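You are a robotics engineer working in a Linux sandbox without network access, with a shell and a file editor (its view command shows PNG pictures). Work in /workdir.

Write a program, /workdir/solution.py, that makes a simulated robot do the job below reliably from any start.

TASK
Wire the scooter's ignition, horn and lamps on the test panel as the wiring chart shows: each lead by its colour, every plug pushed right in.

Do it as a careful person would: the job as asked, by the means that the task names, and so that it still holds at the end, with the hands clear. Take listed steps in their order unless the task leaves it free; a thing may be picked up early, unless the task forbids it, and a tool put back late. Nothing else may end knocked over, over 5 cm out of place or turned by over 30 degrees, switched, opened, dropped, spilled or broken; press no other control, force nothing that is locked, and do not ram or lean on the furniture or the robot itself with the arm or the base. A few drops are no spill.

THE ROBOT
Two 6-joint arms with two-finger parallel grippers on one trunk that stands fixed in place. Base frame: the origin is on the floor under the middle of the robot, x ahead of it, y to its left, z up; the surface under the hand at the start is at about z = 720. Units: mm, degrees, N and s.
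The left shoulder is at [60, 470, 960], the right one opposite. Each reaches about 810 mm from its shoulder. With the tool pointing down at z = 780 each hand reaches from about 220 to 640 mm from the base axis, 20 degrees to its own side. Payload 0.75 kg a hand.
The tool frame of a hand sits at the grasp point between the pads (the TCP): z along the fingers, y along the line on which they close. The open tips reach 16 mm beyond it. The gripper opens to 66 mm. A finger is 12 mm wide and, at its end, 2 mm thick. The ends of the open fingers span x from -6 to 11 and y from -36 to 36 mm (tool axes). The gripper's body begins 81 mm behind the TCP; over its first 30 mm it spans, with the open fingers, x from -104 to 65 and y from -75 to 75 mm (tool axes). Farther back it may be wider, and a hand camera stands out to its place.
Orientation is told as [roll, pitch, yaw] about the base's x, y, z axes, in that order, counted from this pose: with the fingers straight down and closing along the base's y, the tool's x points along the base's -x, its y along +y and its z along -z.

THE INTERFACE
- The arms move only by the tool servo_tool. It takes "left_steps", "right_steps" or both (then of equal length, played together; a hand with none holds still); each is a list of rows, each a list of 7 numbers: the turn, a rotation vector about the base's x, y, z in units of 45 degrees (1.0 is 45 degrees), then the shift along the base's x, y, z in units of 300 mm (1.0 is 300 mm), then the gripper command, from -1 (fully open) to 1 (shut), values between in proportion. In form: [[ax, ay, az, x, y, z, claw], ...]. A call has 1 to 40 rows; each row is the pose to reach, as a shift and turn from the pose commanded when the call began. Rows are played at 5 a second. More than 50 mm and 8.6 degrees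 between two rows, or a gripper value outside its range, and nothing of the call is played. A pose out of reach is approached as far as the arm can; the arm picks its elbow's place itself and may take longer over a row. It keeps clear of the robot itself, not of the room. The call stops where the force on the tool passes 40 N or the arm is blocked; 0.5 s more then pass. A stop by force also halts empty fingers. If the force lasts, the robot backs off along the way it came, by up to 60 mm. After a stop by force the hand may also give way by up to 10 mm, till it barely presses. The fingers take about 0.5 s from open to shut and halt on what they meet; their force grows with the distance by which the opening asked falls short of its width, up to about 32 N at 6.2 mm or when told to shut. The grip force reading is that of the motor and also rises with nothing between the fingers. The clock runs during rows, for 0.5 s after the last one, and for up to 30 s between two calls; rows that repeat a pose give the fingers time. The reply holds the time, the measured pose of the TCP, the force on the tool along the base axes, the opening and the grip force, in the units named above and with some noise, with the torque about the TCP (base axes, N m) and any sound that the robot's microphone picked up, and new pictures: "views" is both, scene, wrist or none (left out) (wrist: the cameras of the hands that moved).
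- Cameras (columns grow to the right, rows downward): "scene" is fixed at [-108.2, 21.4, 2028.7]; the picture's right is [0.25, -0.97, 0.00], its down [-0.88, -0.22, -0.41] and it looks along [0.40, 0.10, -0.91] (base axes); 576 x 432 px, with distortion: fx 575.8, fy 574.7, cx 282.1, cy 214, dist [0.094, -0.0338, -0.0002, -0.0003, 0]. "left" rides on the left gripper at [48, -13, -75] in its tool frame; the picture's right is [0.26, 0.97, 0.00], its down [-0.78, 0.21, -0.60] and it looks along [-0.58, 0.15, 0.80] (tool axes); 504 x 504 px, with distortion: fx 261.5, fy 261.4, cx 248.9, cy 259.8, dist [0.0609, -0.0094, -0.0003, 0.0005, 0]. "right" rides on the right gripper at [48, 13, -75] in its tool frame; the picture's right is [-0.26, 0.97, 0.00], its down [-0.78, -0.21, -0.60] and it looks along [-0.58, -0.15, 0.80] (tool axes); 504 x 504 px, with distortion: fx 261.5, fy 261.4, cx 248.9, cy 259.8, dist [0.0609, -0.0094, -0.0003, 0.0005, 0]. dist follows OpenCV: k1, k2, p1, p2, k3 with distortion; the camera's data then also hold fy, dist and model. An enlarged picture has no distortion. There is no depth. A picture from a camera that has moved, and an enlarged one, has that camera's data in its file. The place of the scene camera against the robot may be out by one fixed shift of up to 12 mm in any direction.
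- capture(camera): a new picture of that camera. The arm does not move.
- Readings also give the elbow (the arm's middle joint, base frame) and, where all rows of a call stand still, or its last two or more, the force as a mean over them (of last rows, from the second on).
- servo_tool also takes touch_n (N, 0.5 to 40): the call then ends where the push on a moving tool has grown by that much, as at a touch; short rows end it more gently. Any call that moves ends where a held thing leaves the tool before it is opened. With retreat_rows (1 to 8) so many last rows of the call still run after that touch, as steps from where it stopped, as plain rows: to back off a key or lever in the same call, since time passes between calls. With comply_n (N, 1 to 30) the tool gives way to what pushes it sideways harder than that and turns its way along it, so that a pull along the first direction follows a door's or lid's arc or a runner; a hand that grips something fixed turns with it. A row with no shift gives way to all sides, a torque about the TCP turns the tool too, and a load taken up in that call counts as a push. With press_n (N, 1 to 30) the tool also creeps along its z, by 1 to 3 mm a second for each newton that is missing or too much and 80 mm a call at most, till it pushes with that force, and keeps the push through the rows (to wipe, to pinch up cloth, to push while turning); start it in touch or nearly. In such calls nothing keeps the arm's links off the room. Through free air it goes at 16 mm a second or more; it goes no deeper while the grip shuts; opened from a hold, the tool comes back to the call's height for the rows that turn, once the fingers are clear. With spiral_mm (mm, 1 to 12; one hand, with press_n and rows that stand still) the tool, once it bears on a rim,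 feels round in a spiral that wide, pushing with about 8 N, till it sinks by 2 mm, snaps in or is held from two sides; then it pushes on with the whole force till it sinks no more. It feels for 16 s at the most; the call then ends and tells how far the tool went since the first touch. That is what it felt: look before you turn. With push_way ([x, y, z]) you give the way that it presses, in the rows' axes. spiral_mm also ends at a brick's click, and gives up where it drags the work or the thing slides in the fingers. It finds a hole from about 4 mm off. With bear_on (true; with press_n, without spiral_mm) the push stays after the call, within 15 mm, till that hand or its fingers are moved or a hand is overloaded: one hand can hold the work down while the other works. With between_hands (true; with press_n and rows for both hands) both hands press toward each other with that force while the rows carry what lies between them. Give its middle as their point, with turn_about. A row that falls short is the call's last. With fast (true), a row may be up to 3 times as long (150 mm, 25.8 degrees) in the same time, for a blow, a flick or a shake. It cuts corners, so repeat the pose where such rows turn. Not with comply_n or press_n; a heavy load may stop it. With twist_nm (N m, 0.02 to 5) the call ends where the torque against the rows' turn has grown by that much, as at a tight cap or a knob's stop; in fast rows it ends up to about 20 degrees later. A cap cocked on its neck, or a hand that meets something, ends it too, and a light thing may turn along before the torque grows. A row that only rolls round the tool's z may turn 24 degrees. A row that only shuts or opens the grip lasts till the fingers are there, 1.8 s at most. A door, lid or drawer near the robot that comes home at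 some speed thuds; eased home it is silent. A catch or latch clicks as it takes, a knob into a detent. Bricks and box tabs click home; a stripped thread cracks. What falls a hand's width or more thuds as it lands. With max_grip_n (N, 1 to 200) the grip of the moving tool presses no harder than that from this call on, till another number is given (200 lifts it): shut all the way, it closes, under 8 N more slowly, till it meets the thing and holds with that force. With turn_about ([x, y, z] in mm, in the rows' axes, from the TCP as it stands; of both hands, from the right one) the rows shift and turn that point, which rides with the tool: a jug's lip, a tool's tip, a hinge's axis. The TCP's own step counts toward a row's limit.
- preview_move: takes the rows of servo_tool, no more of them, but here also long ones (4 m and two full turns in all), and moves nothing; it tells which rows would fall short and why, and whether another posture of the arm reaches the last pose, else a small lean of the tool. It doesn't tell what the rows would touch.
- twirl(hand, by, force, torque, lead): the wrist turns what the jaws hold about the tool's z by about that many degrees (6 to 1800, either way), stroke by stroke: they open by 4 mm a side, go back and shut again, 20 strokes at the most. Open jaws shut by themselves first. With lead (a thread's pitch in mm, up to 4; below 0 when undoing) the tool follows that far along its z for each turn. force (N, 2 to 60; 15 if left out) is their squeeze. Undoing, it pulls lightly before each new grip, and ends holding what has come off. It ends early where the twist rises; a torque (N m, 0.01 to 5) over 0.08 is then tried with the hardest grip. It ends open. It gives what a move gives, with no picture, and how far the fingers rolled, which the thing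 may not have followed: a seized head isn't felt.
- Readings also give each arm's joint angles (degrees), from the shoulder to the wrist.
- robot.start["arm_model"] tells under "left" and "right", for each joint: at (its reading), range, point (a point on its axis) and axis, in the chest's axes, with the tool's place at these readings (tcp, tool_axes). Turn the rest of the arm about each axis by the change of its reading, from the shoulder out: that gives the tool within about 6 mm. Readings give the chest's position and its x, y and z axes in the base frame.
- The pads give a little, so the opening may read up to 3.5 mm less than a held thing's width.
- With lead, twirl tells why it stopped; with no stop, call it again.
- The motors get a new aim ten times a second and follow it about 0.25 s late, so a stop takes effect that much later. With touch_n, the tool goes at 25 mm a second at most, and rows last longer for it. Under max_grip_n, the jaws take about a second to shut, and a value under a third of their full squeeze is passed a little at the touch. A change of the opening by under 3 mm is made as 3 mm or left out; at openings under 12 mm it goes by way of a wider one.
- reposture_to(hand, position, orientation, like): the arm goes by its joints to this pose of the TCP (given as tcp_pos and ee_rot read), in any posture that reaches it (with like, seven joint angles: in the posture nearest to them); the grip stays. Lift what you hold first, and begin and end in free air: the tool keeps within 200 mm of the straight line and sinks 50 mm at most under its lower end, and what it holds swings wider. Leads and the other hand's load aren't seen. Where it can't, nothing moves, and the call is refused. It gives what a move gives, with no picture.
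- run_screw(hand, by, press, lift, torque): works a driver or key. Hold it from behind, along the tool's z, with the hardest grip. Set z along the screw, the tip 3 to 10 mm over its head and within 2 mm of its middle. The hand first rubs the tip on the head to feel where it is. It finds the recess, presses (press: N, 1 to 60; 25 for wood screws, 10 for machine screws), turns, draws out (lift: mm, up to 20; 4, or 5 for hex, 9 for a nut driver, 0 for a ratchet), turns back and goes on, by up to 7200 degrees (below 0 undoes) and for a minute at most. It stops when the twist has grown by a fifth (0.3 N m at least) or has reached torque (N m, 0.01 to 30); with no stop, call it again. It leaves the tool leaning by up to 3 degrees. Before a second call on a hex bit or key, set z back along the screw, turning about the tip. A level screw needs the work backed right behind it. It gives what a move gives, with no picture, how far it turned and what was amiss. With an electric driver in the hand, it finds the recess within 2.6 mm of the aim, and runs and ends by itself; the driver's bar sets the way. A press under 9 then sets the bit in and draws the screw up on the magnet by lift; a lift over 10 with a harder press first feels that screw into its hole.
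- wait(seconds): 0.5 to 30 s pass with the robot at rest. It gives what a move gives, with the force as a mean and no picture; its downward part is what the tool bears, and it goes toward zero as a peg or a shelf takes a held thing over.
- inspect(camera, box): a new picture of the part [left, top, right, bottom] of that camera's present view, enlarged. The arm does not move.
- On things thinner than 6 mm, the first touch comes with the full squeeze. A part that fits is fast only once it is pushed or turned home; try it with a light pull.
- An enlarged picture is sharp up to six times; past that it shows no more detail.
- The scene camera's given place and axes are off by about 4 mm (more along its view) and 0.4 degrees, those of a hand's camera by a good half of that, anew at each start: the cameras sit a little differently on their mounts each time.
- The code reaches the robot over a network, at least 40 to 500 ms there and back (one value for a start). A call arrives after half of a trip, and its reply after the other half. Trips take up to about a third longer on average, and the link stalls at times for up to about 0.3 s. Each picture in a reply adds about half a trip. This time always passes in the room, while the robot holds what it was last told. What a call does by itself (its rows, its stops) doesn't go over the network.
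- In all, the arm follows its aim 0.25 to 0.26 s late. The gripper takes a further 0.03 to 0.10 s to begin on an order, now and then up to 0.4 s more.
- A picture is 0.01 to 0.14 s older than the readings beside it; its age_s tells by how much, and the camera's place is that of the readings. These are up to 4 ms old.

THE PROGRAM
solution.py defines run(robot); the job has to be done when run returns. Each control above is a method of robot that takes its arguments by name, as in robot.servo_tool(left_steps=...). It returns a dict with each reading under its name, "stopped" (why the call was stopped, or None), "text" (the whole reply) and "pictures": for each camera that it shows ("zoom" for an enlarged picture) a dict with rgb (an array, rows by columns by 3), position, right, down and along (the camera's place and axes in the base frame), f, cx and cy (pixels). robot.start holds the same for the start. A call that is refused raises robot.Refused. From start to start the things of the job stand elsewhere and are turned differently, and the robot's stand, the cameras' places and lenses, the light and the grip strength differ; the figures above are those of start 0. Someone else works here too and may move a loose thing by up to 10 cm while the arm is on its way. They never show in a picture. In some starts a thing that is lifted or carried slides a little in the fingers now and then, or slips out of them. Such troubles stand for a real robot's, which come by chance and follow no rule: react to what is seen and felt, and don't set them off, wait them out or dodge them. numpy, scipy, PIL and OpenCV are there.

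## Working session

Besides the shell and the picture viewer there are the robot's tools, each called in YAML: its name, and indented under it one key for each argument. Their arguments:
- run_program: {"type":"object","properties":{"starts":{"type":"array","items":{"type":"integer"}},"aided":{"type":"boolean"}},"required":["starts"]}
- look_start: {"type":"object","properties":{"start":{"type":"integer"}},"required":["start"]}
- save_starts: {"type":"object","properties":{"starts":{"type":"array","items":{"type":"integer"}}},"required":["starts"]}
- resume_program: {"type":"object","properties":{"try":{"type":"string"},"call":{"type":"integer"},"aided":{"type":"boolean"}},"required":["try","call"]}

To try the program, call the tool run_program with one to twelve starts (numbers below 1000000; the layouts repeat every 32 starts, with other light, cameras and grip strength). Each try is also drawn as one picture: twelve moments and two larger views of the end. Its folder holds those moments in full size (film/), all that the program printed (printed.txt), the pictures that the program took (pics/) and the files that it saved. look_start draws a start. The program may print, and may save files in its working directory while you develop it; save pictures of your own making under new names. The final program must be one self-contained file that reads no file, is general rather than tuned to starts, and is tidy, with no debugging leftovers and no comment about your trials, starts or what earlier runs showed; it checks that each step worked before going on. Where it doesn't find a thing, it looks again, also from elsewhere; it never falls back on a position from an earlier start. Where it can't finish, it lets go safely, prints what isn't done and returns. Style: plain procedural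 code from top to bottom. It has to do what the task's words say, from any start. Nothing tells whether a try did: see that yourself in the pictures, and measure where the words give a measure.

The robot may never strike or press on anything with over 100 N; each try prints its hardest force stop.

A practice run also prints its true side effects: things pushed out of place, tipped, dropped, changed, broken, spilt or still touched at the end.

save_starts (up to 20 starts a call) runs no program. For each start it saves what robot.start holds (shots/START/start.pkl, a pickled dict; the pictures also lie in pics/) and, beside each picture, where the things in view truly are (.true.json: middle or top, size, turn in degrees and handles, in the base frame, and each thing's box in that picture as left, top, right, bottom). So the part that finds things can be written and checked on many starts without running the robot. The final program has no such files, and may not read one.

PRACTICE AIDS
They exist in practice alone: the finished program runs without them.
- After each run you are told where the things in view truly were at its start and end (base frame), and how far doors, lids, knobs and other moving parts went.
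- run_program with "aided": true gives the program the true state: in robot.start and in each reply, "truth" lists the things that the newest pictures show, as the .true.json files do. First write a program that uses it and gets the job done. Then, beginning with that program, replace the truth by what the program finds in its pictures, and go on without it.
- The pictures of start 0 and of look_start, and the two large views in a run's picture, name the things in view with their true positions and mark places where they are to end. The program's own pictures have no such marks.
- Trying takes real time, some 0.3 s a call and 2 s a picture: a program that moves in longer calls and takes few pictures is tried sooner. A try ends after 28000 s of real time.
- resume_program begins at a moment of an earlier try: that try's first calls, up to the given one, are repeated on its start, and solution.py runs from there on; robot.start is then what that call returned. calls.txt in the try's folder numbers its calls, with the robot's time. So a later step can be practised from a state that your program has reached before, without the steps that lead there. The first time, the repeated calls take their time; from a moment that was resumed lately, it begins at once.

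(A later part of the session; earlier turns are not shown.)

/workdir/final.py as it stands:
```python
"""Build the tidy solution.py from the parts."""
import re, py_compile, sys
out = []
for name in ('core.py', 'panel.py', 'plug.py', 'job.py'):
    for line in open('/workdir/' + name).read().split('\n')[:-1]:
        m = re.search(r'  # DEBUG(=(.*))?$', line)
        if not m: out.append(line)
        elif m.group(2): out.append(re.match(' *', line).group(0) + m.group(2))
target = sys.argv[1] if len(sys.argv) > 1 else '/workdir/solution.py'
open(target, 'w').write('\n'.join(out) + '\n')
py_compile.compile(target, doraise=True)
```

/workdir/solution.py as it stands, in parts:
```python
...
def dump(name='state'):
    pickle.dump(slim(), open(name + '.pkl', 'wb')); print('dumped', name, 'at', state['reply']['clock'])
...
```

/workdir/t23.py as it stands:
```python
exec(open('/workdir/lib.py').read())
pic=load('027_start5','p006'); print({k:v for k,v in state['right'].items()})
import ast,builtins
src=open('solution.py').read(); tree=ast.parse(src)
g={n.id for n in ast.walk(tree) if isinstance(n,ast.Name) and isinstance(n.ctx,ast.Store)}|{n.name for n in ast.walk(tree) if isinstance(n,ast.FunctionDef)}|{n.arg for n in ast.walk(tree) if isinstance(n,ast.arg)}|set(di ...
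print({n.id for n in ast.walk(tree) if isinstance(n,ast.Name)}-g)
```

```bash
cd /workdir; cmp job.py job_v15.py && echo same_as_051; cp solution.py debug_051.py; timeout 40 python3 final.py; python3 -m py_compile solution.py && echo compiled; timeout 20 python3 t23.py; grep -nE "DEBUG|note\(|dump\(|pickle|open\(|truth|scene\(" solution.py; wc -l solution.py; diff final_v1.py solution.py; for d in runs/051_* runs/047_*; do echo $d $(find $d -type f -printf '%TH:%TM:%.2TS\n' | sort | sed -n '1p;$p'); done
```

```text
same_as_051
compiled
{'shoulder': array([  60., -470.,  960.]), 'opening': 66.0, 'plug': None, 'slack': array([ 0.1 , -0.79,  0.22, -0.1 , -0.1 , -0.05]), 'seen_at': array([59.46, 32.47, 86.91,  8.14, 28.69, -4.8 ]), 'mount': array([[ -0.26,  -0.78,  -0.58,  47.7 ],
       [  0.97,  -0.21,  -0.15,  12.65],
       [  0.  ,  -0.6 ,   0.8 , -75.25],
       [  0.  ,   0.  ,   0.  ,   1.  ]]), 'q': array([59.46, 32.47, 86.91,  8.14, 28.69, -4.8 ]), 'gap': 66.1, 'force': array([ 3.2,  6.9, -1.3])}
{'reason', 'np', 'gaussian_filter1d', 'cv2', 'Rotation'}
1521 solution.py
279c279,280
< PLATE_HALF, PLATE_Z, BOARD_Z, SOCKET_HEIGHT = (105, 195), -20.0, -36.0, 768.0
---
> PLATE_HALF, PLATE_Z, BOARD_Z = (105, 195), -20.0, -36.0
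> SOCKET_HEIGHT, TRUNK_FRONT, TRUNK_TOP = 768.0, 172, 885  # in the base frame
463,468c464,473
<     """The rough place of the blue-grey panel in the scene camera's picture, in the base frame."""
<     pic = state['robot'].inspect(camera='scene', box=[0, 0, 576, 432])['pictures']['zoom']
<     rgb = cv2.GaussianBlur(pic['rgb'].astype(np.float32), (0, 0), 1)
<     blue = np.clip((rgb[..., 2] + rgb[..., 1] - 2 * rgb[..., 0]) / (rgb.sum(2) + 60), -0.1, 0.1)
<     centre, k = np.array([500, 0, SOCKET_HEIGHT + PLATE_Z]), 0.25
<     plan = flatten(pic, blue, centre, (500, 700), k, camera_frame(pic))
---
>     """The rough place of the blue-grey panel in the base frame, by all three cameras. What the bluish trunk hides is left out."""
>     centre, k, plan = np.array([500, 0, SOCKET_HEIGHT + PLATE_Z]), 0.25, 0
>     for camera, shot in state['robot'].start['pictures'].items():
>         pic = state['robot'].inspect(camera=camera, box=[0, 0, *shot['rgb'].shape[1::-1]])['pictures']['zoom']
>         rgb = cv2.GaussianBlur(pic['rgb'].astype(np.float32), (0, 0), 1)
>         blue = np.clip((rgb[..., 2] + rgb[..., 1] - 2 * rgb[..., 0]) / (rgb.sum(2) + 60), -0.1, 0.1)
>         view = flatten(pic, blue, centre, (500, 700), k, camera_frame(pic))
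>         x, _, z = pic['position']
>         view[:int(k * (TRUNK_FRONT + max(TRUNK_FRONT - x, 0) * (TRUNK_TOP - centre[2]) / max(z - TRUNK_TOP, 1)))] = 0
>         plan = plan + view
470c475
<     best = (-1, None)
---
>     fits = []
474,476c479,480
<         if score > best[0]:
<             best = score, np.r_[0, 0, yaw, centre[:2] + offset / k, SOCKET_HEIGHT]
<     return best[1]
---
>         fits.append((np.r_[0, 0, yaw, centre[:2] + offset / k, SOCKET_HEIGHT], score - abs(yaw) / 100))
>     return best_fit(fits)[0]
731c735
< TRUNK = (0, 0, 172, 600, 0, 885)
---
> TRUNK = (0, 0, TRUNK_FRONT, 600, 0, TRUNK_TOP)
1055c1059,1060
<     """The price and the figures of the best grasp on a plug; one that has to be followed by a second grasp costs more."""
---
>     """The price and the figures of the best grasp on a plug. One that has to be followed by a second grasp costs more:
>     the more so if the lead will swing the plug back, and with each time that putting it down has not helped."""
1057a1063
>     regrasp += 5 * (socket in CROSSING.values()) + 8 * len(state['rests'].get(socket, ()))
1472,1473c1478,1479
<     """Find the panel and learn both arms by it; if that fails, the arms are moved aside for another look."""
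<     for _ in range(3):
---
>     """Find the panel and learn both arms by it. If that fails, look again from where the hands have got to, then with them moved aside."""
>     for attempt in range(5):
1478c1484
<         for hand in SIDE:
---
>         for hand in SIDE if attempt % 2 else ():
runs/051_start226100 00:00:00 03:56:45
runs/051_start334 00:00:00 03:55:01
runs/051_start340512 00:00:00 03:50:36
runs/051_start384397 00:00:00 03:56:39
runs/051_start40277 00:00:00 03:58:20
runs/051_start533042 00:00:00 03:51:01
runs/051_start700000 00:00:00 03:51:10
runs/051_start700009 00:00:00 03:53:04
runs/051_start700013 00:00:00 03:58:07
runs/051_start700030 00:00:00 03:58:23
runs/051_start74238 00:00:00 04:00:12
runs/051_start954864 00:00:00 03:56:46
runs/047_start159137 00:00:00 02:32:30
runs/047_start340512 00:00:00 02:32:40
runs/047_start384397 00:00:00 03:17:09
runs/047_start414946 00:00:00 02:32:22
runs/047_start51589 00:00:00 02:32:32
runs/047_start562859 00:00:00 02:32:43
runs/047_start612046 00:00:00 02:32:21
runs/047_start61775 00:00:00 02:32:42
runs/047_start683492 00:00:00 02:32:32
runs/047_start76903 00:00:00 02:32:44
runs/047_start862120 00:00:00 02:32:32
runs/047_start99660 00:00:00 02:32:44
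```

```bash
cd /workdir; for n in $(ls runs | cut -d_ -f1 | sort -u); do c=$(ls -d runs/${n}_* | wc -l); echo $n $c $(find runs/${n}_* -maxdepth 1 -name printed.txt -printf '%TH:%TM:%.2TS\n' | sort | sed -n '1p;$p') calls $(cat runs/${n}_*/calls.txt 2>/dev/null | wc -l); done; ls -l --time-style=+%T e*.py t5*.py t6*.py final_v1.py job_v1[0-9].py | awk '{print $6,$7}' | sort | tr '\n' ';'; nproc
```

```text
002 1 calls 0
004 1 21:29:23 21:29:23 calls 9
005 1 21:32:15 21:32:15 calls 32
006 1 21:53:34 21:53:34 calls 58
007 1 22:04:01 22:04:01 calls 39
008 1 22:09:04 22:09:04 calls 34
009 1 22:11:08 22:11:08 calls 13
010 1 22:14:33 22:14:33 calls 83
011 1 22:32:04 22:32:04 calls 37
012 1 22:38:48 22:38:48 calls 55
013 2 22:42:29 22:42:56 calls 168
014 1 22:44:04 22:44:04 calls 41
015 1 22:46:07 22:46:07 calls 32
016 1 23:03:50 23:03:50 calls 157
017 1 23:19:25 23:19:25 calls 176
018 2 23:25:40 23:25:58 calls 487
019 2 00:45:48 23:36:21 calls 1179
020 1 00:50:33 00:50:33 calls 58
021 1 00:52:06 00:52:06 calls 62
022 1 00:53:55 00:53:55 calls 69
023 1 00:55:56 00:55:56 calls 73
024 2 01:27:08 01:29:42 calls 1405
025 1 01:40:25 01:40:25 calls 37
026 1 01:43:17 01:43:17 calls 49
027 2 02:14:19 02:18:54 calls 1214
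028 6 02:44:15 03:25:37 calls 5334
029 1 03:59:12 03:59:12 calls 42
030 1 04:03:32 04:03:32 calls 126
031 1 04:27:33 04:27:33 calls 395
032 1 04:56:15 04:56:15 calls 483
033 1 08:28:09 08:28:09 calls 746
034 1 11:42:12 11:42:12 calls 534
035 6 12:12:40 12:32:12 calls 4357
036 1 14:51:19 14:51:19 calls 511
037 1 14:58:01 14:58:01 calls 569
038 1 17:23:30 17:23:30 calls 616
039 1 17:53:30 17:53:30 calls 590
040 8 18:21:09 18:29:31 calls 4914
041 6 19:06:52 20:07:26 calls 5537
044 12 20:58:58 21:20:38 calls 8667
045 12 00:57:18 01:38:43 calls 8800
046 12 02:17:06 02:24:50 calls 7490
047 12 02:32:21 03:17:09 calls 7642
051 12 03:50:36 04:00:12 calls 8223
00:22:00 t55.py;00:22:49 t56.py;00:23:14 t57.py;00:28:35 job_v12.py;00:54:54 e14.py;00:58:59 e13.py;01:38:28 e15.py;01:41:07 e16.py;01:41:40 t54.py;01:42:12 t58.py;01:43:27 t59.py;01:44:46 job_v13.py;02:26:24 empty.py;02:31:11 job_v14.py;02:31:48 final_v1.py;03:19:04 t60.py;03:20:08 t61.py;03:20:54 t62.py;03:26:34 t63.py;03:27:30 t64.py;03:57:53 e17.py;04:01:58 job_v15.py;04:43:51 e18.py;07:55:27 e19.py;09:35:24 e20.py;14:30:00 e21.py;16:53:48 e22.py;17:55:24 job_v10.py;18:40:44 e23.py;20:22:13 job_v11.py;20:25:09 t50.py;20:31:12 t51.py;21:28:49 e1.py;21:31:34 e2.py;21:51:49 e3.py;22:02:54 e4.py;22:08:03 e5.py;22:13:13 e6.py;22:15:36 t5.py;22:25:14 t6.py;22:30:40 e7.py;22:32:10 t52.py;22:34:51 t53.py;22:40:03 e9.py;22:43:46 e8.py;22:45:47 e10.py;22:58:38 e11.py;23:22:10 e12.py;2
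```

```bash
cd /workdir; timeout 40 python3 - <<'E'
import ast, solution
def funcs(t): return {n.name: ast.dump(n) for n in ast.parse(t).body if isinstance(n, ast.FunctionDef)}
a = funcs(''.join(l for l in open('debug_051.py') if '# DEBUG' not in l)); b = funcs(open('solution.py').read())
print('run callable', callable(solution.run), 'functions', len(b), 'differ', [k for k in b if a.get(k) != b[k]], 'only in debug', [k for k in a if k not in b])
E
for d in runs/051_*; do echo == $d; grep -E "STOP  |LOST|Not done" $d/printed.txt | cut -c1-130; done
```

```text
run callable True functions 127 differ ['connect'] only in debug ['slim', 'fmt', 'note', 'dump', 'restore', 'scene']
== runs/051_start226100
== runs/051_start334
Not done: the purple plug in SWITCH TAIL may not be right in.
Not done: there is no purple plug in TAIL LAMP TAIL.
== runs/051_start340512
== runs/051_start384397
Not done: the purple plug in SWITCH TAIL may not be right in.
== runs/051_start40277
== runs/051_start533042
== runs/051_start700000
== runs/051_start700009
== runs/051_start700013
1013.5 r STOP  [-0.8 -1.9 2.7] stopped in row 4 (right hand): the force on the tool passed its limit at 40 N (the readings are fro
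== runs/051_start700030
== runs/051_start74238
 862.8 l LOST  | -125 -28 20 q -45 64 38 -8 96 -3 g 21.2
== runs/051_start954864
```

```bash
cd /workdir; diff <(sed -n '/^def connect/,/^def wire_lead/p' debug_051.py) <(sed -n '/^def connect/,/^def wire_lead/p' solution.py); cat mk.sh; grep -B3 -A3 LOST runs/051_start74238/printed.txt | cut -c1-150
```

```text
12d11
<         note('left', 'options', prices)  # DEBUG
37,41d35
< def connect(colour, socket):
<     ok = _connect(colour, socket)
<     print('RESULT', colour, socket, ok, fmt(state['short'].get(socket))); scene((-20, 0, 30), 300); dump(socket.replace(' ', '_'))
<     return ok
< 
#!/bin/bash
# mk.sh exp.py [statefile]
cd /workdir
cat core.py panel.py plug.py $( [ -f job.py ] && echo job.py ) dev.py > solution.py
if [ -n "$2" ]; then python3 -c "
import base64,zlib;print('DATA =',repr(base64.b64encode(zlib.compress(open('$2','rb').read())).decode()))" >> solution.py; fi
cat $1 >> solution.py
python3 -m py_compile solution.py
 852.9 l plug p119 green 0.97 0.88 [-135.7 -28.0 -27.2] [-0.75 0.64 -0.18] | -126 -25 24 q -45 63 39 -8 96 -3 g 21.2
 855.0 l plug p120 green 0.94 0.90 [-135.8 -28.2 -27.6] [-0.75 0.64 -0.17] | -131 -31 -3 q -46 65 41 -8 91 -3 g 21.2
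 859.8 l down  [-0.1 -0.5 0.2 -1.4 -0.4 -7.0] | -128 -33 -7 q -45 66 39 -8 91 -3 g 21.2
 862.8 l LOST  | -125 -28 20 q -45 64 38 -8 96 -3 g 21.2
 869.1 l panel p121 35 [-0.0 -0.0 -0.3 540.1 111.4 767.5] | -111 54 145 q -40 28 79 -1 72 -1 g 66.0
 872.4 l overlook p122 [-135.0 -28.3 -27.2] 41 | -126 -39 155 q -49 38 58 -1 82 -2 g 66.0
 872.4 l plug p123 green 0.98 0.86 [-135.0 -28.3 -27.2] [-0.75 0.64 -0.16] | -126 -38 154 q -49 38 58 -1 82 -2 g 66.0
```

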